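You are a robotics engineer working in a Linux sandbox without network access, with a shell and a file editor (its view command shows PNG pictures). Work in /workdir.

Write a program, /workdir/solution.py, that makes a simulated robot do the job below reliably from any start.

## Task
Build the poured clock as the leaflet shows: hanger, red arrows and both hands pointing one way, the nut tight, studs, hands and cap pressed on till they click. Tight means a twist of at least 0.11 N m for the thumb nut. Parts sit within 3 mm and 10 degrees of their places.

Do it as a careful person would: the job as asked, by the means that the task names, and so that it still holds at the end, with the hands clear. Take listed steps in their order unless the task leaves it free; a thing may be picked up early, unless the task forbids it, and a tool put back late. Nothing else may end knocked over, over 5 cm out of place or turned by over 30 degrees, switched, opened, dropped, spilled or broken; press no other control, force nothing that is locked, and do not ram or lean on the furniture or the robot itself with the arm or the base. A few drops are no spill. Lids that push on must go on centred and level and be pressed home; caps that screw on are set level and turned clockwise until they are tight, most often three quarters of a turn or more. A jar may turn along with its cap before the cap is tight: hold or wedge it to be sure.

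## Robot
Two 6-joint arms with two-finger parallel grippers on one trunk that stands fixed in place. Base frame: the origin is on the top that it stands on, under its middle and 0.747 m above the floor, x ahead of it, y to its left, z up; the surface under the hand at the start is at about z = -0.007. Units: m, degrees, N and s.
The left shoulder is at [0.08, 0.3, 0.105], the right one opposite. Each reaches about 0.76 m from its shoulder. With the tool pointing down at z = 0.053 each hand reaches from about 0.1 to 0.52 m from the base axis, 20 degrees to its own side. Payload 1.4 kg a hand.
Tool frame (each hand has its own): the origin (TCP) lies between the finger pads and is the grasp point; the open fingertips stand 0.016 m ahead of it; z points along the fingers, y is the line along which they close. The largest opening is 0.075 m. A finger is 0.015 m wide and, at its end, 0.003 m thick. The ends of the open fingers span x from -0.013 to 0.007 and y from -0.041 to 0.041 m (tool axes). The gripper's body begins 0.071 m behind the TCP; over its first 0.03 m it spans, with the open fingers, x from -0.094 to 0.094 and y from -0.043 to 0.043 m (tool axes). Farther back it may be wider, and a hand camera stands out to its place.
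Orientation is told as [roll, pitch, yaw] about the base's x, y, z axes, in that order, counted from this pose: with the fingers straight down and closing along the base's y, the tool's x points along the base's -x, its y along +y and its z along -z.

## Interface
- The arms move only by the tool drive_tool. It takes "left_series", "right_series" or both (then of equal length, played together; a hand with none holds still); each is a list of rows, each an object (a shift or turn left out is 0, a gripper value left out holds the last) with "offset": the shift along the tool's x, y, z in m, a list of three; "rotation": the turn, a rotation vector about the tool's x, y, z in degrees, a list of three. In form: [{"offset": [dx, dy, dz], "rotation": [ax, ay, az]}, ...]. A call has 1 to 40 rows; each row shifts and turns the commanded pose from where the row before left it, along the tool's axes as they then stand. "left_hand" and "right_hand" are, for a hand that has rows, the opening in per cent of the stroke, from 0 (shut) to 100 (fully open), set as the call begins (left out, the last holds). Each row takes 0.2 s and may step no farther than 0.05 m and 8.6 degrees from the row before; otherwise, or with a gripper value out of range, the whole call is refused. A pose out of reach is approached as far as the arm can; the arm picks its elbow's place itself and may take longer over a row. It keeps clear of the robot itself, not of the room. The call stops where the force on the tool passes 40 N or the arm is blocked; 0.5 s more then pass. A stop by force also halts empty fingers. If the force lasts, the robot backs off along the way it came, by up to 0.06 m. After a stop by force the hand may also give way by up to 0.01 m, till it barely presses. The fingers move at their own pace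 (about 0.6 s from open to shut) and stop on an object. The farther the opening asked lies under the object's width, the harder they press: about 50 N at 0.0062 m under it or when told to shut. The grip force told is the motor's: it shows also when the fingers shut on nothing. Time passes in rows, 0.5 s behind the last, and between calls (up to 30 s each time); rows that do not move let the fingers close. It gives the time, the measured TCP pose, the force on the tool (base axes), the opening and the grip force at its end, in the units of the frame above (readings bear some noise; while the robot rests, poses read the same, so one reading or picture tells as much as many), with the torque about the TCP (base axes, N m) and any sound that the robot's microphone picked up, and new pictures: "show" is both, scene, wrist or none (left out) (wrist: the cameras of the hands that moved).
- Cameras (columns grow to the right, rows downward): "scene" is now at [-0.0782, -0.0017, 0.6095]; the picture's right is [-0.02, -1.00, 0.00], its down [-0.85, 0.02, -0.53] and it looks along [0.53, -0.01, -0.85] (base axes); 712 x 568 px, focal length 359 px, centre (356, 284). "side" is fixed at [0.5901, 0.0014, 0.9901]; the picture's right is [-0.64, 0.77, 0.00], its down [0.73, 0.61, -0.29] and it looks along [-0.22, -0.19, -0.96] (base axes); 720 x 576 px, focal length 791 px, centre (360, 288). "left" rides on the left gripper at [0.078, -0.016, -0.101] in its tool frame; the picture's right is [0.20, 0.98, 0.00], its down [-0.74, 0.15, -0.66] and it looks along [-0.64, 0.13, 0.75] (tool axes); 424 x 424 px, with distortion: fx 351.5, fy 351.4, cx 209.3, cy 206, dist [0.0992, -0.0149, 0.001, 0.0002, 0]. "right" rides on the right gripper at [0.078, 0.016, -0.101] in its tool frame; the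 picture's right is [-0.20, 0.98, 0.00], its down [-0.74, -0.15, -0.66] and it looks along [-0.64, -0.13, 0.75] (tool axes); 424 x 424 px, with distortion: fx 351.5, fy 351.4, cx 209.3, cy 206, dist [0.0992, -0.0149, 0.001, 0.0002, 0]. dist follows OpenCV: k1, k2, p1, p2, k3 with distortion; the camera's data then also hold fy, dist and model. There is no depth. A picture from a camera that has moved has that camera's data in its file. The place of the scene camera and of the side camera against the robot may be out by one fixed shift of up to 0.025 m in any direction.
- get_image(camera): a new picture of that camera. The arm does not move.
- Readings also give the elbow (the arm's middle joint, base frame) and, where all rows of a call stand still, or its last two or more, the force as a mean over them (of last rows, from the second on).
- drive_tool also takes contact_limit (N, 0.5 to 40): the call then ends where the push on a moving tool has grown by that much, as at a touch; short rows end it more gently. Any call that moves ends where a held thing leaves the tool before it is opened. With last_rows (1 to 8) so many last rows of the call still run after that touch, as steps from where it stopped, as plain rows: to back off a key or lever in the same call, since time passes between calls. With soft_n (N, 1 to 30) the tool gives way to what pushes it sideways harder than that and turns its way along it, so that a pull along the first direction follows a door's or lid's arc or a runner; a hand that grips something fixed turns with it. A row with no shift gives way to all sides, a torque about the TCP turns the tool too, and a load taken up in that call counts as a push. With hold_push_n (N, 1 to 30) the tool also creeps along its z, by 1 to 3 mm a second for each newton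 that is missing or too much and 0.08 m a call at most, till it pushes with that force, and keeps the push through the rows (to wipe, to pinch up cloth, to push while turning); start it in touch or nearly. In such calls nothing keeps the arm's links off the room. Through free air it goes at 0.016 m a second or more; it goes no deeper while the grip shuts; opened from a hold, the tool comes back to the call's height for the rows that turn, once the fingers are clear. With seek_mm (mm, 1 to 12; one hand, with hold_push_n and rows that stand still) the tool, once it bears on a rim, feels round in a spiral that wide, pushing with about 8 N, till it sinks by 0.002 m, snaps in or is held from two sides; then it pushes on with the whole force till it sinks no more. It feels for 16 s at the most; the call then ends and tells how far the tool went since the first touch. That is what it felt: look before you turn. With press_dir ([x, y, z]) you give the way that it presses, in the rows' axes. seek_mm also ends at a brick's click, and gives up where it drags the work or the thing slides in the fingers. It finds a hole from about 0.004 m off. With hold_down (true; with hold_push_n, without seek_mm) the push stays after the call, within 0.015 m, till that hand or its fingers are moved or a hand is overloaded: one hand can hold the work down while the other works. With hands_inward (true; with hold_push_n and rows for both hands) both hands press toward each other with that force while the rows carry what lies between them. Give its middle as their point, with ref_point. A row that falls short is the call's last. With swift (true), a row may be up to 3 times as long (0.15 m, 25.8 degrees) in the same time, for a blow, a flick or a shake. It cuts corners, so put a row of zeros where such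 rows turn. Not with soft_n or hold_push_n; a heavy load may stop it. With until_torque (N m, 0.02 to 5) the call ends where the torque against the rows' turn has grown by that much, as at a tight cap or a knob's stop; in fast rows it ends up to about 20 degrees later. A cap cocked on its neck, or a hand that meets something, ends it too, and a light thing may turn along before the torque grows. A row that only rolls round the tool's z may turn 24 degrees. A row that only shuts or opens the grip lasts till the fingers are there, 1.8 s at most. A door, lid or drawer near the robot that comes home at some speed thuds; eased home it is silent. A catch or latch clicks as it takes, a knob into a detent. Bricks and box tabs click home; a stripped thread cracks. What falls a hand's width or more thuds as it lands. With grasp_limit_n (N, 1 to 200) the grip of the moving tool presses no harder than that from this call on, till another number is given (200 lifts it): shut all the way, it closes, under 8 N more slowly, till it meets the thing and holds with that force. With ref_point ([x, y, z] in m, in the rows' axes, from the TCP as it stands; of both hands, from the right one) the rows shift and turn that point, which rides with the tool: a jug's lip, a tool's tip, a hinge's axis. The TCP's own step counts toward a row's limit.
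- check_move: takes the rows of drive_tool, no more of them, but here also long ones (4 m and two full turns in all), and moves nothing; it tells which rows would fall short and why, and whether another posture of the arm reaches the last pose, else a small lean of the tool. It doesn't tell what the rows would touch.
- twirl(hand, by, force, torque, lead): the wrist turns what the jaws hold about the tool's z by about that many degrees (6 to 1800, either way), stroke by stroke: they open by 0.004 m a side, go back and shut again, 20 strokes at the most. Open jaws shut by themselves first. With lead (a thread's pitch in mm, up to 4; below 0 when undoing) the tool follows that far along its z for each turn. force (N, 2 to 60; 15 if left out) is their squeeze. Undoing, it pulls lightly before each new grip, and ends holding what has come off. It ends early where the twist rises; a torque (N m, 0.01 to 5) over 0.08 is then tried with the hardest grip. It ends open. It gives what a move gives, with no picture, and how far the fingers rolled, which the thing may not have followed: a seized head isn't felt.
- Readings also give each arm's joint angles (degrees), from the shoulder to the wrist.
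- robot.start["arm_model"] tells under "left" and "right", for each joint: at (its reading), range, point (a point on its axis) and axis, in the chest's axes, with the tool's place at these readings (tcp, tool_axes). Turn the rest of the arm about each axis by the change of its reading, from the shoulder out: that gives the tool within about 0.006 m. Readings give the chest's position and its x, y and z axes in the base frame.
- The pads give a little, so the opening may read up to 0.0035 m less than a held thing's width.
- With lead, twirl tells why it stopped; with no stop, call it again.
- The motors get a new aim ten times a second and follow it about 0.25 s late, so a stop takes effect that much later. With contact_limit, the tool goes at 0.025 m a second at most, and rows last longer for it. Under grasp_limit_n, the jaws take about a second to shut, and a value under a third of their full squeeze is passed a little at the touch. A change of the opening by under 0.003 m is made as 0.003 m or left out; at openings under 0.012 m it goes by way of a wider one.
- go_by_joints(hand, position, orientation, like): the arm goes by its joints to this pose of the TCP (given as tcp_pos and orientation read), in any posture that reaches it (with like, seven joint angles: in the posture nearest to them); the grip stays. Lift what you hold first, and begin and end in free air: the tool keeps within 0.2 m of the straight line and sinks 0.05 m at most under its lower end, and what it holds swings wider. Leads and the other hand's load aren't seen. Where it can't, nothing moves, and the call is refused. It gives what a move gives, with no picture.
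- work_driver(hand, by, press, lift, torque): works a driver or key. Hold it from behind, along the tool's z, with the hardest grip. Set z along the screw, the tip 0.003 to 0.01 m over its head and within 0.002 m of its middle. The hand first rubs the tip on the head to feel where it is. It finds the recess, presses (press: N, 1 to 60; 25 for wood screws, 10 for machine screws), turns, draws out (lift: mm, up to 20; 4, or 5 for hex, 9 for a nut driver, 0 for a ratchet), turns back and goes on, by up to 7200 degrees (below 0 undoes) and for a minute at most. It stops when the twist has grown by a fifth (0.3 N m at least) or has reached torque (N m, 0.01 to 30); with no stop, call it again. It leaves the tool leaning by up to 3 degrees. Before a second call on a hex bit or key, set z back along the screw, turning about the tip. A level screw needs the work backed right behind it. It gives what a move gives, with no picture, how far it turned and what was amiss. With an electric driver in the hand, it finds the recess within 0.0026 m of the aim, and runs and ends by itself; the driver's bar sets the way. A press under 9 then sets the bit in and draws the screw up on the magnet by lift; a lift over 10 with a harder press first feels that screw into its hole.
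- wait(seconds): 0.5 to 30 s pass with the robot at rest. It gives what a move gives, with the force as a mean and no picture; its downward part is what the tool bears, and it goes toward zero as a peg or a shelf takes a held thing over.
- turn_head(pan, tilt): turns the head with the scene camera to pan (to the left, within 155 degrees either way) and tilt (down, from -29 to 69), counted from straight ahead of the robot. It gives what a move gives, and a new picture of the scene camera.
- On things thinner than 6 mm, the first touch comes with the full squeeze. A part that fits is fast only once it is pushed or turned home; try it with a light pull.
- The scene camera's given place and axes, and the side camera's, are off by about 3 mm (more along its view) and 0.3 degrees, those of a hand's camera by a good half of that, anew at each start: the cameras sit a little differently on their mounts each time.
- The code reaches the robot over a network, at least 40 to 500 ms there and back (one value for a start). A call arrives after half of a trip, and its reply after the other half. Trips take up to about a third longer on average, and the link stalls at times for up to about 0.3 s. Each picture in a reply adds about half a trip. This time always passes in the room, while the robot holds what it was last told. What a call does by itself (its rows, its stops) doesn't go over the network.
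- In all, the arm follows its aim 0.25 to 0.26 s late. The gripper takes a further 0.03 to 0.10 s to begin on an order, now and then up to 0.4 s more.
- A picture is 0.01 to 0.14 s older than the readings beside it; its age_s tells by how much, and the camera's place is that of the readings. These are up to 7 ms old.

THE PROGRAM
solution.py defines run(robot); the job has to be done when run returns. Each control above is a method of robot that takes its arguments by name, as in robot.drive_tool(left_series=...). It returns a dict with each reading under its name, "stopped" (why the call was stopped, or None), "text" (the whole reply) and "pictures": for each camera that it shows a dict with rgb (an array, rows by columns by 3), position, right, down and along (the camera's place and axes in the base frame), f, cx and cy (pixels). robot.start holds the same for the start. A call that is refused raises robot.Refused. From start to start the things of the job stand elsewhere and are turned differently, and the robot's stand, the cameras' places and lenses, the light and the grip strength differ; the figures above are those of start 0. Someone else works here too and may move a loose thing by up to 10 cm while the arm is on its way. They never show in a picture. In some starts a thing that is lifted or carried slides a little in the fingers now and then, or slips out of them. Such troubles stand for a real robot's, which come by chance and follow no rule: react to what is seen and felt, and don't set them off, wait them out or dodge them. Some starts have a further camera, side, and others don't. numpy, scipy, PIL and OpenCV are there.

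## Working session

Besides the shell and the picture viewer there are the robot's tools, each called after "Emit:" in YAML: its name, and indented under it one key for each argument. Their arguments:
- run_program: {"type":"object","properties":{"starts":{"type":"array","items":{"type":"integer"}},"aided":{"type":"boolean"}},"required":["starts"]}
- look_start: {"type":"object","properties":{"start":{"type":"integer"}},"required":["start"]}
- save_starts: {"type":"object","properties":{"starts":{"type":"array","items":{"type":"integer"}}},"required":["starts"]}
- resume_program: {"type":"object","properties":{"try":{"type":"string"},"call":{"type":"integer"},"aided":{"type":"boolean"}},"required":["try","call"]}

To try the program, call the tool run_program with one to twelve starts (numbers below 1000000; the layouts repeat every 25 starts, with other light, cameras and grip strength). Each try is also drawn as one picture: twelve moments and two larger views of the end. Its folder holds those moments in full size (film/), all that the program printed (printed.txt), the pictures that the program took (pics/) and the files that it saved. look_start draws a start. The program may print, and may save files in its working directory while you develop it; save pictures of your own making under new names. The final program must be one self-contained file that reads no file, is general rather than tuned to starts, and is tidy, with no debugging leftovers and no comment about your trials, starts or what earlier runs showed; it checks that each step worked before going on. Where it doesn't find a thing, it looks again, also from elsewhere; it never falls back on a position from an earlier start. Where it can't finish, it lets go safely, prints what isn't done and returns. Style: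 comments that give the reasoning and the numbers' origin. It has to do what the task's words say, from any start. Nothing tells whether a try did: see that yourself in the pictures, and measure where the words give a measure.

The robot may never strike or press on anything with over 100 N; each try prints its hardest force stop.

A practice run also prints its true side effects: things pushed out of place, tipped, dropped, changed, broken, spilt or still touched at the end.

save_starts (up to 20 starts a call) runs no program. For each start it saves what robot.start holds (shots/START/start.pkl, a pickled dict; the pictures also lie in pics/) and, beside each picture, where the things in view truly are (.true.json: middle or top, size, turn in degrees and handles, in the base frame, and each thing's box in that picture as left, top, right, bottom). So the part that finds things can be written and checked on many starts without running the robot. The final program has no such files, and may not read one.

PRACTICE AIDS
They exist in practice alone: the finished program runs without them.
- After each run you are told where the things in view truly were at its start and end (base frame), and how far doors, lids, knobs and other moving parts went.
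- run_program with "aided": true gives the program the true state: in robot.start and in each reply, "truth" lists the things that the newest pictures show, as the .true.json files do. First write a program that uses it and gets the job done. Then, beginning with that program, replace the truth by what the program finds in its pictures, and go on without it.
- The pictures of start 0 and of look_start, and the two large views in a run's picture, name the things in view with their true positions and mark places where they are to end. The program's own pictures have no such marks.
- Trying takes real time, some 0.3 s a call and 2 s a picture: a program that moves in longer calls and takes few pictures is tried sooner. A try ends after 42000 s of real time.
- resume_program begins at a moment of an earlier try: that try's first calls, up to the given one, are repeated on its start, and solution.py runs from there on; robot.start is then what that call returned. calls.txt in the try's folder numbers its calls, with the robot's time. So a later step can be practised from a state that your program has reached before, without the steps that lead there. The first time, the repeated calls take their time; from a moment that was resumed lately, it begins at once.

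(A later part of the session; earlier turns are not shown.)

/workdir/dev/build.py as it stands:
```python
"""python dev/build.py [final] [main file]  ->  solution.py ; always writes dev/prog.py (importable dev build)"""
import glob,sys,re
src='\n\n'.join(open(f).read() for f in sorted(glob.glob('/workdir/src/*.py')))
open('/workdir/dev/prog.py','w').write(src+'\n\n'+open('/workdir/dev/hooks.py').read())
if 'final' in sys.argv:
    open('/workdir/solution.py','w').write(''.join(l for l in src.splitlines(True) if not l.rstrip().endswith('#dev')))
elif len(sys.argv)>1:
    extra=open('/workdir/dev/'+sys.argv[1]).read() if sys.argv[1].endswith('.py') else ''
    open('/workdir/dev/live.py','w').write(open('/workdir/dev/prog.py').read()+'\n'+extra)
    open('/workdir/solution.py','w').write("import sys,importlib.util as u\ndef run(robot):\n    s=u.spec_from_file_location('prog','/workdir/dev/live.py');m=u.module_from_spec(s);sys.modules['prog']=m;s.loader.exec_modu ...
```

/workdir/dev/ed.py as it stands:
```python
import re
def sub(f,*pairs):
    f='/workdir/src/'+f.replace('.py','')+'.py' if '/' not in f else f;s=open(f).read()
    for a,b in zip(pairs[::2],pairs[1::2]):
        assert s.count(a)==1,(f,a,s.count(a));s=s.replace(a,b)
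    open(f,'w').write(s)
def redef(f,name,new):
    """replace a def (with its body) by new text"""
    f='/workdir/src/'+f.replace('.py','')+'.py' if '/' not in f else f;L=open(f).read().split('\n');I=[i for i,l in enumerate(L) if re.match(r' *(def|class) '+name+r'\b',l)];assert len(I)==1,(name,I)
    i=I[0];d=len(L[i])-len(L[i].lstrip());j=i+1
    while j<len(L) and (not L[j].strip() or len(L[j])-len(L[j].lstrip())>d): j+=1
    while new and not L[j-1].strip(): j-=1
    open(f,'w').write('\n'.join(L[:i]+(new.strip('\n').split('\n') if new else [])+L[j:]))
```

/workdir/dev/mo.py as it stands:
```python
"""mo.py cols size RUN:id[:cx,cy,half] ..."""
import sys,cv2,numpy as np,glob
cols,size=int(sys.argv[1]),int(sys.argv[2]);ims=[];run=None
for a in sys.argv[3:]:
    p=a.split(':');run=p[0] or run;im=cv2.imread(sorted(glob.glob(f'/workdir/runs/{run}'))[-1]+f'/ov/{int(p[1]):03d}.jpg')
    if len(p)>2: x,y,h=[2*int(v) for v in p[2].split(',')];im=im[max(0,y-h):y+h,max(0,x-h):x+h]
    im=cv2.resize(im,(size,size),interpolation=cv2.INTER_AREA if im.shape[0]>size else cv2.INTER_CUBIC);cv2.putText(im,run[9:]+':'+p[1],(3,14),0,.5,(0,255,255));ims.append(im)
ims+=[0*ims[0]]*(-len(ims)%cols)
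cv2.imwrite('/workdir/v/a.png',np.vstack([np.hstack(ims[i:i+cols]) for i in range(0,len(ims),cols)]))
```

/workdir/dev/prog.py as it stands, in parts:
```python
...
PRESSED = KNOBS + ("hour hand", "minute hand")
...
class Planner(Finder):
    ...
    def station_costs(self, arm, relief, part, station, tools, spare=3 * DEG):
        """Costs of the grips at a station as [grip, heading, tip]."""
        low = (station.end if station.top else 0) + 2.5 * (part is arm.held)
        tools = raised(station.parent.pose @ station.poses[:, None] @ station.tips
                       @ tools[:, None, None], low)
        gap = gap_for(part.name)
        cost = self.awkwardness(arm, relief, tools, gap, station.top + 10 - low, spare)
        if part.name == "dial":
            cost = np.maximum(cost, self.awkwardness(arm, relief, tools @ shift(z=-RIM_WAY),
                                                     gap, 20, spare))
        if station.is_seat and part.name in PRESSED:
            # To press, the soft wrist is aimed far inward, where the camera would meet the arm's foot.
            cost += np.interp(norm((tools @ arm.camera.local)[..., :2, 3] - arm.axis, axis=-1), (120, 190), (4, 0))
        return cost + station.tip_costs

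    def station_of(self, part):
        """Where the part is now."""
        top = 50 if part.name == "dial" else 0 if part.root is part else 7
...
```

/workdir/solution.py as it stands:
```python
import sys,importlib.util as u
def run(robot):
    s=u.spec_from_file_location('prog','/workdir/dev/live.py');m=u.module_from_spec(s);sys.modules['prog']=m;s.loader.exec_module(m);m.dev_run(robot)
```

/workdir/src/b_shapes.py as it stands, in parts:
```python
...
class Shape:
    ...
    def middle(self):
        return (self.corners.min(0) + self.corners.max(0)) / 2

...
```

```bash
cd /workdir/dev; sed -n '/^class Arm/,$p' ../src/e_arm.py; grep -n "^plan\|TROUBLE\|TRUE stud" ../runs/080_start76/log.txt | cut -c1-130 | tail -22;  ./E mo.py 4 400 080_start76:208 :214 :238 :246
```

```text
class Arm:
    """Drives one arm by true poses, and is the frame of its tool."""

    def __init__(self, robot, belief, name):
        self.robot, self.belief, self.name = robot, belief, name
        self.side = side = 1 if name == "left" else -1
        self.axis = np.array([LINKS[0][0][X], side * ARM_Y])
        self.terms = belief.add(JOINT_DOUBT.ravel()).reshape(JOINT_DOUBT.shape)
        belief.mean[self.terms[1]] = 1
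        self.play = belief.add(PLAY)
        self.foot = Frame(belief, None, shift(*self.axis) @ FOOT_TILT, doubt(3, 2, 0.18))
        mount = shift(78, -16 * side, -101)
        mount[:3, :3] = Rotation.from_matrix(np.transpose([
            [0.203 * side, 0.979, 0], [-0.739, 0.153 * side, -0.656],
            [-0.6426, 0.133 * side, 0.7545]])).as_matrix()
        self.camera = Frame(belief, self, mount @ shift(z=-1.1), doubt(1, 2.1, 0.16, 0.16))
        self.held, self.clicked = None, False
        self.joints = np.zeros(6)
        self.read(robot.start)
        self.restart()

    def restart(self):
        """After a stop, or a call that steers itself, the robot's command is where the arm is."""
        self.command, self.aim = self.reading, self.joints
        self.slack = self.trim = np.zeros(6)

    def resync(self):
        """In free air the arm is within a few millimetres of the robot's command, which the
        one kept here is eased toward. After a stop under load it may be far out."""
        error = untwist(inv(link_poses(self.side, self.aim)[6]) @ self.reading)
        self.command = self.command @ twist(error * (0.2 if (abs(error) < MOST_TRIM).all() else 1))

    def read(self, reply):
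        self.reading = shift(*np.multiply(reply[self.name + "_tcp_pos"], 1000))
        self.reading[:3, :3] = Rotation.from_euler(
            "xyz", reply[self.name + "_orientation"], degrees=True).as_matrix() @ DOWN[:3, :3]
        self.opening = 1000 * reply[self.name + "_opening"]
        self.clicked |= any(word in str(reply.get("heard")) for word in ("snap", "click"))
        self.leant = any(self.name in key and "leant" in key for key in reply)
        joints = joints_for(self.side, self.reading)
        kept = np.exp(-abs(joints - self.joints) / (0.6 * DEG) - 0.05)
        stretched = np.interp(joints[2] / DEG, (22, 32), (3, 1))    # the model holds less well there
        self.belief.fade(self.play, kept, stretched * PLAY * np.sqrt(1 - kept ** 2))
        self.joints, self.pattern, self.known = joints, self.patterns(joints), {}

    def patterns(self, joints):
        """What the terms of JOINT_DOUBT are multiplied by in a posture."""
        links = link_poses(self.side, joints)
        torque, mass, moment = np.zeros(joints.shape), 0, 0
        for k in range(5, 0, -1):
            mass += MASSES[k - 1][0]
            moment = moment + MASSES[k - 1][0] * (links[k] @ [*MASSES[k - 1][1], 1])[..., :3]
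            lever = (moment - mass * links[k][..., :3, 3]) / 1000
            torque[..., k] = (np.cross(lever, [0, 0, -9.81]) * links[k][..., :3, LINKS[k][1]]).sum(-1)
        swing = joints - DEG * np.array([0, 20, 90, 60, 0, 0])      # from a usual posture
        droop = BACKLASH * np.tanh(torque / TAKE_UP) + GIVE * torque
        return np.stack([np.ones(joints.shape), droop, np.sin(swing), 1 - np.cos(swing)], -2)

    @property
    def true_joints(self):
        mean = self.belief.mean
        return self.joints + (self.pattern * mean[self.terms]).sum(0) + mean[self.play]

    @property
    def base(self):
        """Carries the model of the arm to where its foot truly stands."""
        return self.foot.pose @ shift(*-self.axis)

    def state(self):
        mean, joints = self.belief.mean, self.true_joints
        key = len(mean), *joints, *mean[self.foot.index]
            links = self.base @ link_poses(self.side, joints)
            axes = np.array([link[:3, axis] for link, (_, axis) in zip(links, LINKS)])
            screws = np.c_[np.cross(links[:6, :3, 3], axes), axes].T
            slopes = self.foot.state()[1]
            slopes[:, self.terms] = screws[:, None] * self.pattern
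            slopes[:, self.play] = screws
            self.known = {key: (links[6], slopes)}
        return tuple(part.copy() for part in self.known[key])

    @property
    def pose(self):
        return self.state()[0]

    @property
    def shape(self):
        left, right = finger_hulls(self.opening, 0.4)
        return Shape(99).solid(left).solid(right)

    @property
    def load(self):
        """The corners of the held part in tool axes."""
        return apply(self.held.within(self), self.held.shape.corners) if self.held else None

    def joints_at(self, tool):
        """The joint readings at which the tool truly has this pose."""
        true = joints = joints_for(self.side, inv(self.base) @ tool)
        for _ in range(2):
            joints = true - (self.patterns(joints) * self.belief.mean[self.terms]).sum(-2)
        return joints

    def within_reach(self, tools):
        """Poses that lie just beyond the stretched arm are leant about the fingertips, by
        2.5 degrees at most, so that the wrist comes nearer to the shoulder."""
        for _ in range(5):
            beyond = np.isnan(self.joints_at(tools)).any(1, keepdims=True)
            axes = np.cross(-TCP, (inv(tools) @ [*self.axis, LINKS[0][0][Z], 1])[:, :3])
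            leans = np.pad(0.5 * DEG * beyond * axes / norm(axes, axis=1, keepdims=True), [(0, 0), (3, 0)])
            tools = tools @ shift(z=12) @ twist(leans) @ shift(z=-12)
        return tools

    def tool_at(self, joints):
        joints = joints + (self.patterns(joints) * self.belief.mean[self.terms]).sum(-2)
        return self.base @ link_poses(self.side, joints)[6]

    def lead(self, postures, points, forces):
        """The joints are springs: their aims lead by this much to put out forces (base axes)
        at points of the tool."""
        links = self.base @ link_poses(self.side, postures)
        points = (links[6] @ points[..., None])[:, :3, 0]
        return np.transpose([(np.cross(points - link[:, :3, 3], forces) * link[:, :3, axis]).sum(1)
                             for link, (_, axis) in zip(links, LINKS)]) / STIFFNESS

    def series(self, steps):
        return {self.name + "_series": [{"offset": (step[:3] / 1000).tolist(),
                                         "rotation": (step[3:] / DEG).tolist()} for step in steps]}

    def allows(self, postures):
        """Whether the robot, which keeps clear of itself, lets the arm take these postures."""
        postures = postures[np.isfinite(postures).all(1)]
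        tools = link_poses(self.side, postures)[6]
        if (apply(tools, np.array([[0, 0, 0], -TCP]))[..., X] > 260).all():
            return True
        lead = np.linspace([self.aim, PARKED], [PARKED, postures[0]], 3, False, axis=1)
        tools = [self.command, *link_poses(self.side, lead.reshape(6, 6))[6], *tools]
        steps = [untwist(inv(a) @ b) for a, b in zip(tools, tools[1:])]
        try:
            text = self.robot.check_move(**self.series(steps))["text"]
        except self.robot.Refused:
            return False
        short = re.search(r"short: rows? [\d, to]*?(\d+) \(", text)
        log("   check", text[:90]) if "every" not in text else 0  #dev
        return not short or int(short[1]) <= 6

    def drive(self, postures, opening=None, skips=2, **options):
        """Moves through the joint readings, one to a row. The robot's command carries over
        from call to call, so it is kept here too."""
        if not np.isfinite(postures).all():
            raise Trouble(f"a pose is out of the {self.name} arm's reach")
        if opening is not None:
            options[self.name + "_hand"] = float(np.clip(100 * opening / STROKE, 0, 100))
        tools = link_poses(self.side, np.array([self.aim, *postures]))[6]
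        postures = np.concatenate([
            np.linspace(start, end, 1 + len(between(*ends, 42, 7.8 * DEG)))[1:]
            for start, end, *ends in zip([self.aim, *postures], postures, tools, tools[1:])])
        aims, commands, steps = [self.aim, *np.clip(postures[:40], *RANGES)], [self.command], []
        weight = DIAL_WEIGHT if self.held and self.held.name == "dial" else 0
        leads = self.lead(postures[:40], np.array([0, 0, 68, 1]), [0, 0, weight])
        for last, aim, lead in zip(aims, aims[1:], leads):
            self.slack = np.clip(self.slack + (aim - last) / FRICTION_TRAVEL, -1, 1)
            command = link_poses(self.side, np.clip(aim + lead + FRICTION * self.slack, *RANGES))[6]
            step = untwist(inv(commands[-1]) @ command)
            step /= max(1, norm(step[:3]) / 49, norm(step[3:]) / (8.5 * DEG))   # the next row catches up
            steps.append(ROW_GRAIN * np.round(step / ROW_GRAIN))
            commands.append(commands[-1] @ twist(steps[-1]))
        try:
            reply = self.robot.drive_tool(**self.series(steps), **options)
        except self.robot.Refused as refusal:
            raise Trouble(f"the robot refused a move: {refusal}") from refusal
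        self.aim, self.command, count = aims[-1], commands[-1], len(steps)
        self.read(reply)
        log_move(self, count, options, reply)  #dev
        reach = " ".join(str(reply[key]) for key in reply if "out of reach" in key)
        short = re.search(r"row (\d+): ([^;]*); short by ([\d.]+) m and ([\d.]+) deg", reach)
        if reply["stopped"] or reach and not short:
            self.restart()
            raise Stopped(f"the {self.name} arm stopped: {reply['stopped'] or reach}")
        if short:
            # The call ended part way through that row. A degree counts like 4 mm.
            count, step = int(short[1]), steps[int(short[1]) - 1]
            missing = min(1, (1000 * float(short[3]) + 4 * float(short[4]))
                          / (norm(step[:3]) + 4 * norm(step[3:]) / DEG + 1e-9))
            self.aim = aims[count] + missing * (aims[count - 1] - aims[count])
            self.command = commands[count - 1] @ twist((1 - missing) * step)
            if abs(self.aim - postures[-1]).max() < 2.5 * DEG:
                return
            if not skips or count == len(postures):
                raise Stopped(f"the {self.name} arm fell short: {short[2]}")
        if count < len(postures):
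            self.drive(postures[count:], None, skips - bool(short), **options)

    def follow(self, poses, free=True, **options):
        """Moves through true poses. If the tool is free, what it is off its aim is partly sag
        and partly chance, and most of it is trimmed away; else it is a push, and is not."""
        if free:
            error = untwist(inv(self.pose) @ self.tool_at(self.aim))
            self.trim = np.clip(0.7 * self.trim + 0.3 * error, -MOST_TRIM, MOST_TRIM)
        tools = self.within_reach(np.array([*poses, poses[-1]]) @ twist(self.trim))
        self.drive(self.joints_at(tools), **options)

    def push(self, point, forces, turns=(0, 0, 0), start=None):
        """Pushes with these forces, one to a row, at a point that touches something, while the
        tool turns about it by these rotation vectors (all in base axes)."""
        turns = twist(np.pad(np.broadcast_to(turns, np.shape(forces)), [(0, 0), (3, 0)]))
        tool = self.tool_at(self.joints if start is None else start)
        tools = self.within_reach(shift(*point) @ turns @ shift(*-point) @ tool)
        postures = joints_for(self.side, inv(self.base) @ tools)
        self.drive(self.joints_at(tools) + self.lead(postures, inv(tools) @ [*point, 1], forces))

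    def move(self, goal, step=12.0, **options):
        self.follow(between(self.pose, goal, step), **options)

    def set_opening(self, opening, **options):
        self.slack = np.zeros(6)        # else the hand would creep on meanwhile
        self.drive([self.aim] * 3, opening, **options)


def between(start, end, step=20.0, turn_step=7 * DEG):
    """Poses along the straight way from one pose to another, without the first."""
    way = end[:3, 3] - start[:3, 3]
    swing = untwist(inv(start) @ end) * [0, 0, 0, 1, 1, 1]
    count = int(np.ceil(max(norm(way) / step, norm(swing) / turn_step, 1e-9)))
    return np.array([shift(*way * k / count) @ start @ twist(swing * k / count)
                     for k in range(1, count + 1)])
740:   TRUE stud [ 345. -300.   -2.] z [-9.  6.] yaw -49.0 tilt 92 | est [ 338.7 -307.7   -0. ] yaw 42.1 tilt 90.1
745:   TRUE stud [ 345. -300.   -2.] z [-9.  6.] yaw -49.0 tilt 92 | est [ 339.6 -309.3   -0. ] yaw 39.7 tilt 90.0
746:plan stud right lean 63 way 0 tip 0 cost 5.5 pick 1.0 3 stations
758:   TRUE stud [ 346. -300.   22.] z [15. 29.] yaw -49.0 tilt 92 | est [ 341.1 -308.8   24.1] yaw 40.6 tilt 89.9
919:TROUBLE the stud does not go into its place
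925:plan stud right lean 80 way 0 tip 0 cost 10.3 pick 1.2 21 stations
945:   TRUE stud [ 346. -302.   -1.] z [-9.  6.] yaw -30.0 tilt 92 | est [ 340.1 -311.3   -0.1] yaw 61.6 tilt 90.0
946:   TRUE stud [ 346. -302.   -1.] z [-9.  6.] yaw -30.0 tilt 92 | est [ 340.1 -311.3   -0.1] yaw 61.6 tilt 90.0
951:   TRUE stud [ 346. -302.   -1.] z [-9.  6.] yaw -30.0 tilt 92 | est [ 340.5 -311.1   -0.1] yaw 59.9 tilt 90.0
952:plan stud right lean 60 way 0 tip 0 cost 5.4 pick 1.1 3 stations
965:   TRUE stud [ 345. -302.   23.] z [15. 30.] yaw -29.0 tilt 92 | est [ 339.1 -311.5   24.2] yaw 60.6 tilt 90.5
995:   TRUE stud [272. 142.  33.] z [26. 39.] yaw -37.0 tilt 0 | est [270.3 135.3  34.2] yaw 64.2 tilt 0.1
999:   TRUE stud [438.  43.  -1.] z [-8.  5.] yaw 9.0 tilt 92 | est [436.5  33.6  -0.1] yaw -86.5 tilt 89.9
1000:plan stud right lean 48 way 18 tip 0 cost 6.7 pick 1.2 2 stations
1012:   TRUE stud [435.  42.  22.] z [15. 29.] yaw 6.0 tilt 91 | est [433.4  31.9  23.7] yaw -85.4 tilt 90.3
1049:   TRUE stud [350. 168.  33.] z [26. 40.] yaw 90.0 tilt 0 | est [349.  161.5  34.2] yaw -5.5 tilt 0.1
1052:plan stud left lean 8 way 29 tip 0 cost 0.7 pick 0.3 1 stations
1064:   TRUE stud [152.  12.  23.] z [16. 29.] yaw -6.0 tilt 0 | est [149.4   5.6  24.3] yaw -0.0 tilt 0.1
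1092:   TRUE stud [378.  87.  33.] z [26. 40.] yaw 28.0 tilt 0 | est [377.2  80.2  34.4] yaw 34.5 tilt 0.1
1094:plan hour hand left lean 24 way 9 tip 0 cost 2.6 pick 0.3 1 stations
1138:plan minute hand right lean 20 way 20 tip 0 cost 3.4 pick 0.3 1 stations
1181:plan cap left lean 4 way 34 tip 0 cost 1.4 pick 0.3 1 stations
```

View /workdir/v/a.png

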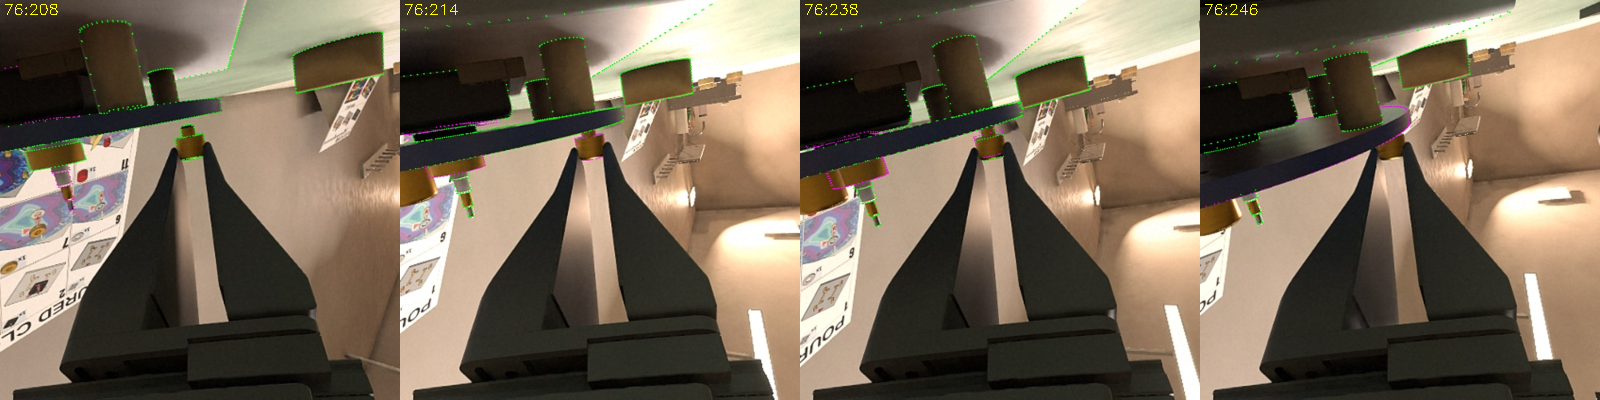

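```bash
cd /workdir/dev; ./E <<'X'
from ed import *
sub('i_planning','''        if station.is_seat and part.name in PRESSED:
            # To press, the soft wrist is aimed far inward, where the camera would meet the arm's foot.
            cost += np.interp(norm((tools @ arm.camera.local)[..., :2, 3] - arm.axis, axis=-1), (120, 190), (4, 0))
''','''        if station.is_seat and part.name in PRESSED:
            camera = (tools @ arm.camera.local)[..., :3, 3]
            # To press, the soft wrist is aimed far inward, where the camera would meet the foot.
            cost += np.interp(norm(camera[..., :2] - arm.axis, axis=-1), (120, 190), (4, 0))
            if part.name == "stud":     # from low down, the dial's holes can't be seen
                cost += np.interp(camera[..., Z] - station.parent.middle[Z], (0, 35), (3, 0))
''')
X
python build.py run; rm -rf ../runs/07[89]_*/{film,pics} ; df -h /workdir | tail -1
```

```text
/dev/vda        252G   20G   63G  24% /
```

Emit:
run_program:
  starts: [78,72,76,80,81,82,83,85,86,87,88,93]
  aided: true

```text
start 78: the program ran to its end; ended at 970 s after 611 calls; force stops 0; side effects: none; picture: runs/081_start78/film.png
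truly, at the start (base frame, m): clock holder middle [0.32, -0.21, 0.016], turned -42.0 degrees; clock movement middle [0.096, -0.11, 0.028], turned 154.0 degrees; steel hanger middle [0.549, -0.205, 0.018], turned -52.0 degrees; rubber washer middle [0.44, -0.291, 0.019], turned -142.0 degrees; poured dial middle [0.206, -0.007, 0.037], turned -69.0 degrees; steel washer middle [0.471, -0.331, 0.018], turned -142.0 degrees; thumb nut middle [0.502, -0.37, 0.022], turned -142.0 degrees; hour stud middle [0.58, -0.136, 0.006], turned -84.0 degrees; hour stud middle [0.484, -0.109, 0.006], turned 158.0 degrees; hour stud middle [0.677, -0.195, 0.006], turned 171.0 degrees; hour stud middle [0.481, -0.435, 0.006], turned 32.0 degrees; hour hand middle [0.603, -0.246, 0.021], turned 128.0 degrees; minute hand middle [0.623, -0.293, 0.021], turned 128.0 degrees; parts board middle [0.544, -0.286, 0.012], turned -52.0 degrees; wooden puck middle [0.206, -0.007, 0.017], turned -109.0 degrees; leaflet middle [0.553, 0.095, 0.132], turned -38.0 degrees
truly, at the end (base frame, m): clock holder middle [0.32, -0.21, 0.016], turned -42.0 degrees; clock movement middle [0.311, -0.219, 0.04], turned -42.0 degrees; steel hanger middle [0.326, -0.2, 0.029], turned -39.0 degrees; rubber washer middle [0.311, -0.219, 0.031], turned -125.0 degrees; poured dial middle [0.311, -0.218, 0.035], turned -42.0 degrees; steel washer middle [0.311, -0.218, 0.038], turned -131.0 degrees; thumb nut middle [0.311, -0.219, 0.043], turned -118.0 degrees; hour stud middle [0.351, -0.173, 0.04], turned -96.0 degrees; hour stud middle [0.355, -0.258, 0.04], turned 146.0 degrees; hour stud middle [0.266, -0.178, 0.041], turned 163.0 degrees; hour stud middle [0.271, -0.263, 0.04], turned 10.0 degrees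; hour hand middle [0.322, -0.207, 0.054], turned -42.0 degrees; minute hand middle [0.331, -0.196, 0.06], turned -42.0 degrees; red cap middle [0.311, -0.219, 0.07], turned -94.0 degrees
The clock is built.

start 72: the program ran to its end; ended at 1009 s after 643 calls; force stops 0; side effects: none; picture: runs/081_start72/film.png
truly, at the start (base frame, m): clock holder middle [0.422, -0.221, 0.016], turned -53.0 degrees; clock movement middle [0.252, -0.262, 0.028], turned 32.0 degrees; steel hanger middle [0.454, -0.423, 0.018], turned -28.0 degrees; rubber washer middle [0.389, -0.546, 0.019], turned -118.0 degrees; poured dial middle [0.209, -0.079, 0.037], turned -71.0 degrees; steel washer middle [0.434, -0.57, 0.018], turned -118.0 degrees; thumb nut middle [0.478, -0.593, 0.021], turned -118.0 degrees; hour stud middle [0.322, -0.347, 0.006], turned 0.0 degrees; hour stud middle [0.638, -0.579, 0.006], turned 174.0 degrees; hour stud middle [0.36, -0.484, 0.006], turned -15.0 degrees; hour hand middle [0.52, -0.438, 0.021], turned 152.0 degrees; minute hand middle [0.558, -0.474, 0.021], turned 152.0 degrees; parts board middle [0.482, -0.499, 0.012], turned -28.0 degrees; wooden puck middle [0.209, -0.079, 0.017], turned -111.0 degrees
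truly, at the end (base frame, m): clock holder middle [0.422, -0.221, 0.016], turned -53.0 degrees; clock movement middle [0.412, -0.23, 0.04], turned -52.0 degrees; steel hanger middle [0.432, -0.217, 0.029], turned -56.0 degrees; rubber washer middle [0.412, -0.23, 0.031], turned -79.0 degrees; poured dial middle [0.412, -0.229, 0.035], turned -56.0 degrees; steel washer middle [0.412, -0.23, 0.038], turned -79.0 degrees; thumb nut middle [0.412, -0.23, 0.043], turned -69.0 degrees; hour stud middle [0.362, -0.263, 0.04], turned 15.0 degrees; hour stud middle [0.461, -0.196, 0.04], turned -152.0 degrees; hour stud middle [0.378, -0.18, 0.041], turned -49.0 degrees; hour hand middle [0.425, -0.22, 0.053], turned -52.0 degrees; minute hand middle [0.436, -0.211, 0.06], turned -52.0 degrees; wooden puck middle [0.209, -0.079, 0.017], turned -111.0 degrees
The clock is built.

start 76: the program ran to its end; ended at 1247 s after 829 calls; force stops 0; side effects: none; picture: runs/081_start76/film.png
truly, at the start (base frame, m): clock holder middle [0.33, 0.126, 0.009], turned -28.0 degrees; clock movement middle [0.136, 0.09, 0.021], turned 42.0 degrees; steel hanger middle [0.27, -0.088, 0.011], turned -80.0 degrees; rubber washer middle [0.133, -0.111, 0.012], turned -170.0 degrees; poured dial middle [0.252, 0.389, 0.03], turned -116.0 degrees; steel washer middle [0.142, -0.161, 0.011], turned -170.0 degrees; thumb nut middle [0.15, -0.21, 0.014], turned -170.0 degrees; hour stud middle [0.448, -0.043, -0.001], turned 27.0 degrees; hour stud middle [0.345, -0.11, -0.002], turned -81.0 degrees; hour stud middle [0.153, 0.012, -0.001], turned -6.0 degrees; hour stud middle [0.233, -0.287, -0.001], turned -136.0 degrees; hour hand middle [0.299, -0.149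, 0.014], turned 100.0 degrees; minute hand middle [0.293, -0.201, 0.014], turned 100.0 degrees; red cap middle [0.135, 0.195, -0.002], turned 170.0 degrees; wooden puck middle [0.252, 0.389, 0.01], turned -156.0 degrees; leaflet middle [0.568, 0.141, 0.125], turned -84.0 degrees
truly, at the end (base frame, m): clock holder middle [0.33, 0.126, 0.009], turned -28.0 degrees; clock movement middle [0.324, 0.114, 0.033], turned -28.0 degrees; steel hanger middle [0.333, 0.137, 0.022], turned -22.0 degrees; rubber washer middle [0.323, 0.115, 0.024], turned -171.0 degrees; poured dial middle [0.324, 0.115, 0.028], turned -27.0 degrees; steel washer middle [0.324, 0.115, 0.031], turned -90.0 degrees; thumb nut middle [0.324, 0.114, 0.036], turned -18.0 degrees; hour stud middle [0.27, 0.142, 0.033], turned 80.0 degrees; hour stud middle [0.377, 0.088, 0.033], turned -46.0 degrees; hour stud middle [0.351, 0.168, 0.033], turned 38.0 degrees; hour stud middle [0.297, 0.061, 0.033], turned -53.0 degrees; hour hand middle [0.331, 0.129, 0.046], turned -27.0 degrees; minute hand middle [0.338, 0.141, 0.053], turned -27.0 degrees; red cap middle [0.324, 0.114, 0.062], turned -128.0 degrees; wooden puck middle [0.252, 0.388, 0.01], turned -156.0 degrees; parts board middle [0.227, -0.156, 0.005], turned -80.0 degrees
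the cap is not seen where it should be
The clock is built.

start 80: the program ran to its end; ended at 953 s after 661 calls; force stops 0; side effects: none; picture: runs/081_start80/film.png
truly, at the start (base frame, m): clock holder middle [0.343, 0.05, 0.01], turned 71.0 degrees; clock movement middle [0.141, 0.056, 0.022], turned -71.0 degrees; steel hanger middle [0.37, -0.14, 0.012], turned -80.0 degrees; rubber washer middle [0.233, -0.164, 0.013], turned -170.0 degrees; poured dial middle [0.355, 0.321, 0.031], turned -172.0 degrees; steel washer middle [0.242, -0.213, 0.012], turned -170.0 degrees; thumb nut middle [0.251, -0.263, 0.016], turned -170.0 degrees; hour stud middle [0.333, -0.221, 0.008], turned -79.0 degrees; hour stud middle [0.119, 0.138, 0.0], turned 83.0 degrees; hour stud middle [0.114, -0.037, 0.0], turned -140.0 degrees; hour stud middle [0.132, -0.107, 0.0], turned -28.0 degrees; hour hand middle [0.399, -0.201, 0.015], turned 100.0 degrees; minute hand middle [0.394, -0.252, 0.015], turned 100.0 degrees; red cap middle [0.061, -0.057, 0.0], turned 136.0 degrees; parts board middle [0.328, -0.208, 0.006], turned -80.0 degrees; leaflet middle [0.602, 0.031, 0.126], turned -92.0 degrees
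truly, at the end (base frame, m): clock holder middle [0.343, 0.05, 0.01], turned 71.0 degrees; clock movement middle [0.355, 0.046, 0.034], turned 71.0 degrees; steel hanger middle [0.333, 0.053, 0.023], turned 74.0 degrees; rubber washer middle [0.355, 0.046, 0.025], turned -168.0 degrees; poured dial middle [0.356, 0.046, 0.029], turned 69.0 degrees; steel washer middle [0.354, 0.046, 0.032], turned -146.0 degrees; thumb nut middle [0.355, 0.046, 0.037], turned -126.0 degrees; hour stud middle [0.412, 0.025, 0.034], turned 163.0 degrees; hour stud middle [0.377, 0.102, 0.034], turned 102.0 degrees; hour stud middle [0.3, 0.068, 0.034], turned -101.0 degrees; hour stud middle [0.334, -0.01, 0.034], turned -49.0 degrees; hour hand middle [0.34, 0.051, 0.048], turned 72.0 degrees; minute hand middle [0.326, 0.055, 0.054], turned 72.0 degrees; red cap middle [0.355, 0.046, 0.064], turned -162.0 degrees; wooden puck middle [0.354, 0.319, 0.011], turned 147.0 degrees; parts board middle [0.328, -0.208, 0.006], turned -80.0 degrees
The clock is built.

start 81: the program ran to its end; ended at 1005 s after 584 calls; force stops 0; side effects: none; picture: runs/081_start81/film.png
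truly, at the start (base frame, m): clock holder middle [0.374, -0.222, 0.015], turned -104.0 degrees; clock movement middle [0.147, -0.108, 0.027], turned -165.0 degrees; steel hanger middle [0.361, -0.406, 0.017], turned -86.0 degrees; rubber washer middle [0.222, -0.416, 0.018], turned -176.0 degrees; poured dial middle [0.411, 0.094, 0.036], turned -151.0 degrees; steel washer middle [0.226, -0.465, 0.017], turned -176.0 degrees; thumb nut middle [0.229, -0.515, 0.02], turned -176.0 degrees; hour stud middle [0.476, -0.092, 0.005], turned 31.0 degrees; hour stud middle [0.501, -0.398, 0.005], turned -65.0 degrees; hour stud middle [0.153, -0.184, 0.005], turned 38.0 degrees; hour stud middle [0.262, -0.468, 0.013], turned 173.0 degrees; hour hand middle [0.383, -0.469, 0.02], turned 94.0 degrees; minute hand middle [0.373, -0.52, 0.02], turned 94.0 degrees; red cap middle [0.415, -0.076, 0.004], turned -137.0 degrees; parts board middle [0.311, -0.469, 0.011], turned -86.0 degrees
truly, at the end (base frame, m): clock holder middle [0.374, -0.222, 0.015], turned -104.0 degrees; clock movement middle [0.362, -0.219, 0.039], turned -104.0 degrees; steel hanger middle [0.386, -0.224, 0.028], turned -103.0 degrees; rubber washer middle [0.363, -0.219, 0.03], turned -126.0 degrees; poured dial middle [0.363, -0.218, 0.034], turned -104.0 degrees; steel washer middle [0.362, -0.219, 0.037], turned -115.0 degrees; thumb nut middle [0.362, -0.219, 0.042], turned -122.0 degrees; hour stud middle [0.348, -0.277, 0.039], turned -2.0 degrees; hour stud middle [0.377, -0.16, 0.039], turned -38.0 degrees; hour stud middle [0.305, -0.204, 0.039], turned 25.0 degrees; hour stud middle [0.421, -0.233, 0.039], turned -170.0 degrees; hour hand middle [0.378, -0.223, 0.052], turned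 -105.0 degrees; minute hand middle [0.391, -0.227, 0.059], turned -105.0 degrees; red cap middle [0.362, -0.219, 0.068], turned -152.0 degrees; parts board middle [0.311, -0.469, 0.011], turned -86.0 degrees; wooden puck middle [0.411, 0.094, 0.016], turned 169.0 degrees
The clock is built.

start 82: the program ran to its end; ended at 1038 s after 701 calls; force stops 0; side effects: none; picture: runs/081_start82/film.png
truly, at the start (base frame, m): clock holder middle [0.385, 0.093, 0.008], turned 177.0 degrees; clock movement middle [0.193, 0.161, 0.02], turned -157.0 degrees; steel hanger middle [0.428, -0.094, 0.01], turned -87.0 degrees; rubber washer middle [0.289, -0.101, 0.011], turned -177.0 degrees; poured dial middle [0.327, 0.305, 0.029], turned -174.0 degrees; steel washer middle [0.291, -0.151, 0.01], turned -177.0 degrees; thumb nut middle [0.294, -0.201, 0.013], turned -177.0 degrees; hour stud middle [0.226, -0.054, -0.002], turned -33.0 degrees; hour stud middle [0.24, -0.168, -0.002], turned 3.0 degrees; hour stud middle [0.523, -0.048, -0.002], turned -26.0 degrees; hour stud middle [0.297, -0.282, -0.002], turned -30.0 degrees; hour hand middle [0.449, -0.158, 0.012], turned 93.0 degrees; minute hand middle [0.437, -0.209, 0.012], turned 93.0 degrees; red cap middle [0.193, -0.095, -0.003], turned -157.0 degrees; parts board middle [0.377, -0.157, 0.004], turned -87.0 degrees; leaflet middle [0.661, 0.186, 0.124], turned -92.0 degrees
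truly, at the end (base frame, m): clock holder middle [0.385, 0.093, 0.008], turned 177.0 degrees; clock movement middle [0.386, 0.106, 0.032], turned 177.0 degrees; steel hanger middle [0.384, 0.083, 0.021], turned 175.0 degrees; rubber washer middle [0.386, 0.107, 0.023], turned -159.0 degrees; poured dial middle [0.386, 0.106, 0.027], turned 173.0 degrees; steel washer middle [0.386, 0.106, 0.03], turned -152.0 degrees; thumb nut middle [0.386, 0.106, 0.035], turned -155.0 degrees; hour stud middle [0.326, 0.112, 0.031], turned -9.0 degrees; hour stud middle [0.379, 0.046, 0.031], turned 8.0 degrees; hour stud middle [0.445, 0.099, 0.031], turned -12.0 degrees; hour stud middle [0.393, 0.165, 0.031], turned 14.0 degrees; hour hand middle [0.386, 0.09, 0.045], turned 177.0 degrees; minute hand middle [0.385, 0.076, 0.052], turned 178.0 degrees; red cap middle [0.386, 0.106, 0.061], turned -116.0 degrees; wooden puck middle [0.327, 0.305, 0.009], turned 146.0 degrees; parts board middle [0.377, -0.157, 0.004], turned -87.0 degrees
The clock is built.

start 83: the program ran to its end; ended at 959 s after 559 calls; force stops 0; side effects: none; picture: runs/081_start83/film.png
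truly, at the start (base frame, m): clock holder middle [0.405, 0.092, 0.012], turned 176.0 degrees; clock movement middle [0.23, 0.154, 0.024], turned 48.0 degrees; steel hanger middle [0.484, -0.106, 0.014], turned -91.0 degrees; rubber washer middle [0.345, -0.104, 0.015], turned 179.0 degrees; poured dial middle [0.446, 0.36, 0.033], turned -112.0 degrees; steel washer middle [0.344, -0.154, 0.014], turned 179.0 degrees; thumb nut middle [0.343, -0.204, 0.017], turned 179.0 degrees; hour stud middle [0.388, -0.297, 0.002], turned 80.0 degrees; hour stud middle [0.255, -0.199, 0.002], turned -146.0 degrees; hour stud middle [0.391, -0.264, 0.002], turned 133.0 degrees; hour stud middle [0.17, 0.034, 0.002], turned 35.0 degrees; hour hand middle [0.501, -0.172, 0.017], turned 89.0 degrees; minute hand middle [0.486, -0.222, 0.017], turned 89.0 degrees; red cap middle [0.416, -0.039, 0.001], turned -144.0 degrees; wooden puck middle [0.446, 0.36, 0.013], turned -152.0 degrees; parts board middle [0.429, -0.166, 0.008], turned -91.0 degrees
truly, at the end (base frame, m): clock holder middle [0.405, 0.092, 0.012], turned 176.0 degrees; clock movement middle [0.405, 0.104, 0.036], turned 176.0 degrees; steel hanger middle [0.405, 0.08, 0.025], turned 178.0 degrees; rubber washer middle [0.405, 0.104, 0.027], turned -168.0 degrees; poured dial middle [0.406, 0.105, 0.031], turned 175.0 degrees; steel washer middle [0.406, 0.104, 0.034], turned -162.0 degrees; thumb nut middle [0.405, 0.104, 0.039], turned -167.0 degrees; hour stud middle [0.41, 0.165, 0.036], turned 134.0 degrees; hour stud middle [0.401, 0.045, 0.036], turned -121.0 degrees; hour stud middle [0.465, 0.1, 0.036], turned -92.0 degrees; hour stud middle [0.346, 0.11, 0.036], turned 69.0 degrees; hour hand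 middle [0.404, 0.088, 0.049], turned 176.0 degrees; minute hand middle [0.404, 0.074, 0.056], turned 177.0 degrees; red cap middle [0.405, 0.104, 0.065], turned -138.0 degrees; wooden puck middle [0.446, 0.36, 0.013], turned -152.0 degrees; parts board middle [0.429, -0.166, 0.008], turned -91.0 degrees
The clock is built.

start 85: the program ran to its end; ended at 1075 s after 620 calls; force stops 0; side effects: none; picture: runs/081_start85/film.png
truly, at the start (base frame, m): clock holder middle [0.389, 0.05, 0.016], turned 110.0 degrees; clock movement middle [0.268, 0.36, 0.028], turned -34.0 degrees; steel hanger middle [0.426, -0.151, 0.018], turned -92.0 degrees; rubber washer middle [0.287, -0.145, 0.019], turned 178.0 degrees; poured dial middle [0.429, 0.308, 0.037], turned -166.0 degrees; steel washer middle [0.285, -0.195, 0.019], turned 178.0 degrees; thumb nut middle [0.283, -0.245, 0.022], turned 178.0 degrees; hour stud middle [0.232, 0.001, 0.007], turned 13.0 degrees; hour stud middle [0.197, -0.217, 0.007], turned 71.0 degrees; hour stud middle [0.171, -0.117, 0.007], turned -118.0 degrees; hour stud middle [0.53, -0.179, 0.007], turned -22.0 degrees; hour hand middle [0.441, -0.217, 0.021], turned 88.0 degrees; minute hand middle [0.425, -0.266, 0.021], turned 88.0 degrees; red cap middle [0.593, -0.173, 0.006], turned 143.0 degrees; parts board middle [0.37, -0.209, 0.012], turned -92.0 degrees; leaflet middle [0.643, 0.11, 0.132], turned -93.0 degrees
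truly, at the end (base frame, m): clock holder middle [0.389, 0.05, 0.016], turned 110.0 degrees; clock movement middle [0.402, 0.055, 0.04], turned 110.0 degrees; steel hanger middle [0.38, 0.045, 0.029], turned 112.0 degrees; rubber washer middle [0.401, 0.055, 0.031], turned -172.0 degrees; poured dial middle [0.401, 0.055, 0.035], turned 109.0 degrees; steel washer middle [0.401, 0.055, 0.039], turned -160.0 degrees; thumb nut middle [0.402, 0.055, 0.043], turned -163.0 degrees; hour stud middle [0.381, 0.112, 0.04], turned 42.0 degrees; hour stud middle [0.458, 0.074, 0.04], turned 121.0 degrees; hour stud middle [0.344, 0.035, 0.04], turned -79.0 degrees; hour stud middle [0.42, -0.002, 0.04], turned 8.0 degrees; hour hand middle [0.386, 0.049, 0.054], turned 111.0 degrees; minute hand middle [0.373, 0.043, 0.06], turned 112.0 degrees; red cap middle [0.402, 0.055, 0.07], turned -176.0 degrees; parts board middle [0.37, -0.209, 0.012], turned -92.0 degrees; wooden puck middle [0.429, 0.308, 0.017], turned 154.0 degrees
The clock is built.

start 86: the program ran to its end; ended at 1229 s after 828 calls; force stops 0; side effects: none; picture: runs/081_start86/film.png
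truly, at the start (base frame, m): clock holder middle [0.383, 0.171, 0.008], turned -8.0 degrees; clock movement middle [0.212, 0.19, 0.02], turned 83.0 degrees; steel hanger middle [0.455, -0.069, 0.01], turned -94.0 degrees; rubber washer middle [0.316, -0.058, 0.011], turned 176.0 degrees; poured dial middle [0.346, 0.355, 0.029], turned -152.0 degrees; steel washer middle [0.312, -0.108, 0.01], turned 176.0 degrees; thumb nut middle [0.308, -0.158, 0.013], turned 176.0 degrees; hour stud middle [0.482, -0.26, -0.002], turned -77.0 degrees; hour stud middle [0.252, -0.191, -0.002], turned 128.0 degrees; hour stud middle [0.233, 0.076, -0.002], turned 81.0 degrees; hour stud middle [0.21, 0.032, -0.002], turned -116.0 degrees; hour hand middle [0.467, -0.135, 0.013], turned 86.0 degrees; minute hand middle [0.45, -0.184, 0.013], turned 86.0 degrees; red cap middle [0.261, 0.0, -0.003], turned 72.0 degrees; wooden puck middle [0.346, 0.355, 0.009], turned 168.0 degrees; parts board middle [0.396, -0.125, 0.004], turned -94.0 degrees
truly, at the end (base frame, m): clock holder middle [0.383, 0.171, 0.008], turned -8.0 degrees; steel hanger middle [0.385, 0.183, 0.021], turned -6.0 degrees; rubber washer middle [0.383, 0.158, 0.023], turned -148.0 degrees; poured dial middle [0.382, 0.159, 0.027], turned -9.0 degrees; steel washer middle [0.382, 0.159, 0.03], turned -153.0 degrees; thumb nut middle [0.382, 0.158, 0.035], turned -138.0 degrees; hour stud middle [0.441, 0.149, 0.032], turned -38.0 degrees; hour stud middle [0.372, 0.1, 0.032], turned 109.0 degrees; hour stud middle [0.392, 0.218, 0.032], turned 120.0 degrees; hour stud middle [0.323, 0.169, 0.032], turned -76.0 degrees; hour hand middle [0.432, -0.148, 0.013], turned 86.0 degrees; minute hand middle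 [0.415, -0.197, 0.013], turned 86.0 degrees; red cap middle [0.261, 0.0, -0.003], turned 72.0 degrees; wooden puck middle [0.346, 0.355, 0.009], turned 168.0 degrees; parts board middle [0.361, -0.138, 0.004], turned -94.0 degrees
the hour hand is not seen where it should be
no hand can take the hour hand
no hand can take the hour hand
no hand can take the hour hand
Stopping: the hour hand could not be put in its place.
Not done: hour hand, minute hand, cap

start 87: the program ran to its end; ended at 1350 s after 787 calls; force stops 0; side effects: none; picture: runs/081_start87/film.png
truly, at the start (base frame, m): clock holder middle [0.392, 0.01, 0.009], turned 80.0 degrees; clock movement middle [0.306, 0.207, 0.021], turned 134.0 degrees; steel hanger middle [0.38, -0.167, 0.011], turned -87.0 degrees; rubber washer middle [0.241, -0.173, 0.012], turned -177.0 degrees; poured dial middle [0.478, 0.298, 0.03], turned -124.0 degrees; steel washer middle [0.244, -0.223, 0.011], turned -177.0 degrees; thumb nut middle [0.246, -0.273, 0.014], turned -177.0 degrees; hour stud middle [0.351, -0.196, 0.006], turned -175.0 degrees; hour stud middle [0.243, -0.317, 0.007], turned 98.0 degrees; hour stud middle [0.49, -0.165, -0.001], turned -145.0 degrees; hour stud middle [0.159, -0.157, -0.001], turned 54.0 degrees; hour hand middle [0.401, -0.231, 0.013], turned 93.0 degrees; minute hand middle [0.389, -0.281, 0.013], turned 93.0 degrees; red cap middle [0.179, 0.087, -0.002], turned 135.0 degrees; wooden puck middle [0.478, 0.298, 0.01], turned -164.0 degrees; parts board middle [0.329, -0.229, 0.005], turned -87.0 degrees
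truly, at the end (base frame, m): clock holder middle [0.392, 0.01, 0.009], turned 80.0 degrees; clock movement middle [0.403, 0.007, 0.033], turned 80.0 degrees; steel hanger middle [0.379, 0.011, 0.022], turned 79.0 degrees; rubber washer middle [0.403, 0.007, 0.024], turned -167.0 degrees; poured dial middle [0.403, 0.008, 0.028], turned 77.0 degrees; steel washer middle [0.403, 0.007, 0.031], turned -145.0 degrees; thumb nut middle [0.403, 0.007, 0.036], turned -135.0 degrees; hour stud middle [0.417, 0.066, 0.032], turned 99.0 degrees; hour stud middle [0.461, -0.006, 0.032], turned 165.0 degrees; hour stud middle [0.344, 0.022, 0.032], turned -157.0 degrees; hour stud middle [0.389, -0.051, 0.032], turned 49.0 degrees; hour hand middle [0.387, 0.01, 0.046], turned 82.0 degrees; minute hand middle [0.373, 0.012, 0.053], turned 80.0 degrees; red cap middle [0.403, 0.007, 0.062], turned 55.0 degrees; parts board middle [0.329, -0.229, 0.005], turned -87.0 degrees; wooden puck middle [0.477, 0.298, 0.01], turned -164.0 degrees
the stud is not seen where it should be
The clock is built.

start 88: the program ran to its end; ended at 1014 s after 653 calls; force stops 0; side effects: none; picture: runs/081_start88/film.png
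truly, at the start (base frame, m): clock holder middle [0.319, 0.038, 0.01], turned 77.0 degrees; clock movement middle [0.104, 0.01, 0.022], turned -120.0 degrees; steel hanger middle [0.389, -0.141, 0.012], turned -93.0 degrees; rubber washer middle [0.251, -0.134, 0.013], turned 177.0 degrees; poured dial middle [0.41, 0.252, 0.031], turned -163.0 degrees; steel washer middle [0.248, -0.184, 0.013], turned 177.0 degrees; thumb nut middle [0.245, -0.234, 0.016], turned 177.0 degrees; hour stud middle [0.501, -0.193, 0.001], turned 177.0 degrees; hour stud middle [0.194, 0.061, 0.001], turned 85.0 degrees; hour stud middle [0.503, -0.223, 0.001], turned 162.0 degrees; hour stud middle [0.268, -0.269, 0.009], turned 167.0 degrees; hour hand middle [0.404, -0.207, 0.015], turned 87.0 degrees; minute hand middle [0.387, -0.257, 0.015], turned 87.0 degrees; red cap middle [0.293, 0.203, 0.0], turned -129.0 degrees; wooden puck middle [0.41, 0.252, 0.011], turned 157.0 degrees; parts board middle [0.332, -0.198, 0.006], turned -93.0 degrees
truly, at the end (base frame, m): clock holder middle [0.319, 0.038, 0.01], turned 77.0 degrees; clock movement middle [0.332, 0.036, 0.034], turned 77.0 degrees; steel hanger middle [0.308, 0.04, 0.023], turned 80.0 degrees; rubber washer middle [0.332, 0.036, 0.025], turned -179.0 degrees; poured dial middle [0.332, 0.036, 0.029], turned 73.0 degrees; steel washer middle [0.332, 0.036, 0.033], turned -154.0 degrees; thumb nut middle [0.332, 0.036, 0.037], turned -157.0 degrees; hour stud middle [0.389, 0.018, 0.034], turned -151.0 degrees; hour stud middle [0.275, 0.054, 0.034], turned 99.0 degrees; hour stud middle [0.35, 0.093, 0.034], turned -156.0 degrees; hour stud middle [0.314, -0.021, 0.034], turned -152.0 degrees; hour hand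 middle [0.316, 0.039, 0.048], turned 77.0 degrees; minute hand middle [0.302, 0.042, 0.054], turned 78.0 degrees; red cap middle [0.332, 0.036, 0.064], turned -153.0 degrees; wooden puck middle [0.41, 0.251, 0.011], turned 157.0 degrees; parts board middle [0.332, -0.198, 0.006], turned -93.0 degrees
The clock is built.

start 93: the program ran to its end; ended at 1112 s after 767 calls; force stops 0; side effects: none; picture: runs/081_start93/film.png
truly, at the start (base frame, m): clock holder middle [0.444, 0.102, 0.015], turned 10.0 degrees; clock movement middle [0.164, 0.283, 0.027], turned -80.0 degrees; steel hanger middle [0.451, -0.132, 0.017], turned -106.0 degrees; rubber washer middle [0.318, -0.093, 0.018], turned 164.0 degrees; poured dial middle [0.391, 0.348, 0.036], turned -146.0 degrees; steel washer middle [0.304, -0.141, 0.018], turned 164.0 degrees; thumb nut middle [0.29, -0.189, 0.021], turned 164.0 degrees; hour stud middle [0.188, 0.141, 0.006], turned 160.0 degrees; hour stud middle [0.174, 0.021, 0.006], turned 164.0 degrees; hour stud middle [0.335, 0.043, 0.006], turned 47.0 degrees; hour stud middle [0.281, 0.045, 0.006], turned 83.0 degrees; hour hand middle [0.45, -0.199, 0.02], turned 74.0 degrees; minute hand middle [0.423, -0.243, 0.02], turned 74.0 degrees; red cap middle [0.313, 0.091, 0.005], turned -152.0 degrees; wooden puck middle [0.391, 0.348, 0.016], turned 174.0 degrees; parts board middle [0.383, -0.174, 0.011], turned -106.0 degrees
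truly, at the end (base frame, m): clock holder middle [0.444, 0.102, 0.015], turned 10.0 degrees; clock movement middle [0.446, 0.089, 0.039], turned 10.0 degrees; steel hanger middle [0.442, 0.113, 0.028], turned 10.0 degrees; rubber washer middle [0.446, 0.089, 0.03], turned -174.0 degrees; poured dial middle [0.446, 0.089, 0.034], turned 8.0 degrees; steel washer middle [0.446, 0.089, 0.038], turned -161.0 degrees; thumb nut middle [0.446, 0.089, 0.042], turned -169.0 degrees; hour stud middle [0.438, 0.149, 0.039], turned -172.0 degrees; hour stud middle [0.454, 0.03, 0.039], turned -159.0 degrees; hour stud middle [0.387, 0.081, 0.039], turned 55.0 degrees; hour stud middle [0.506, 0.097, 0.039], turned -36.0 degrees; hour hand middle [0.444, 0.106, 0.053], turned 6.0 degrees; minute hand middle [0.442, 0.119, 0.059], turned 8.0 degrees; red cap middle [0.446, 0.089, 0.069], turned 106.0 degrees; wooden puck middle [0.391, 0.348, 0.016], turned 174.0 degrees; parts board middle [0.383, -0.174, 0.011], turned -106.0 degrees
a pose is out of the right arm's reach
the stud is not seen where it should be
The clock is built.
```

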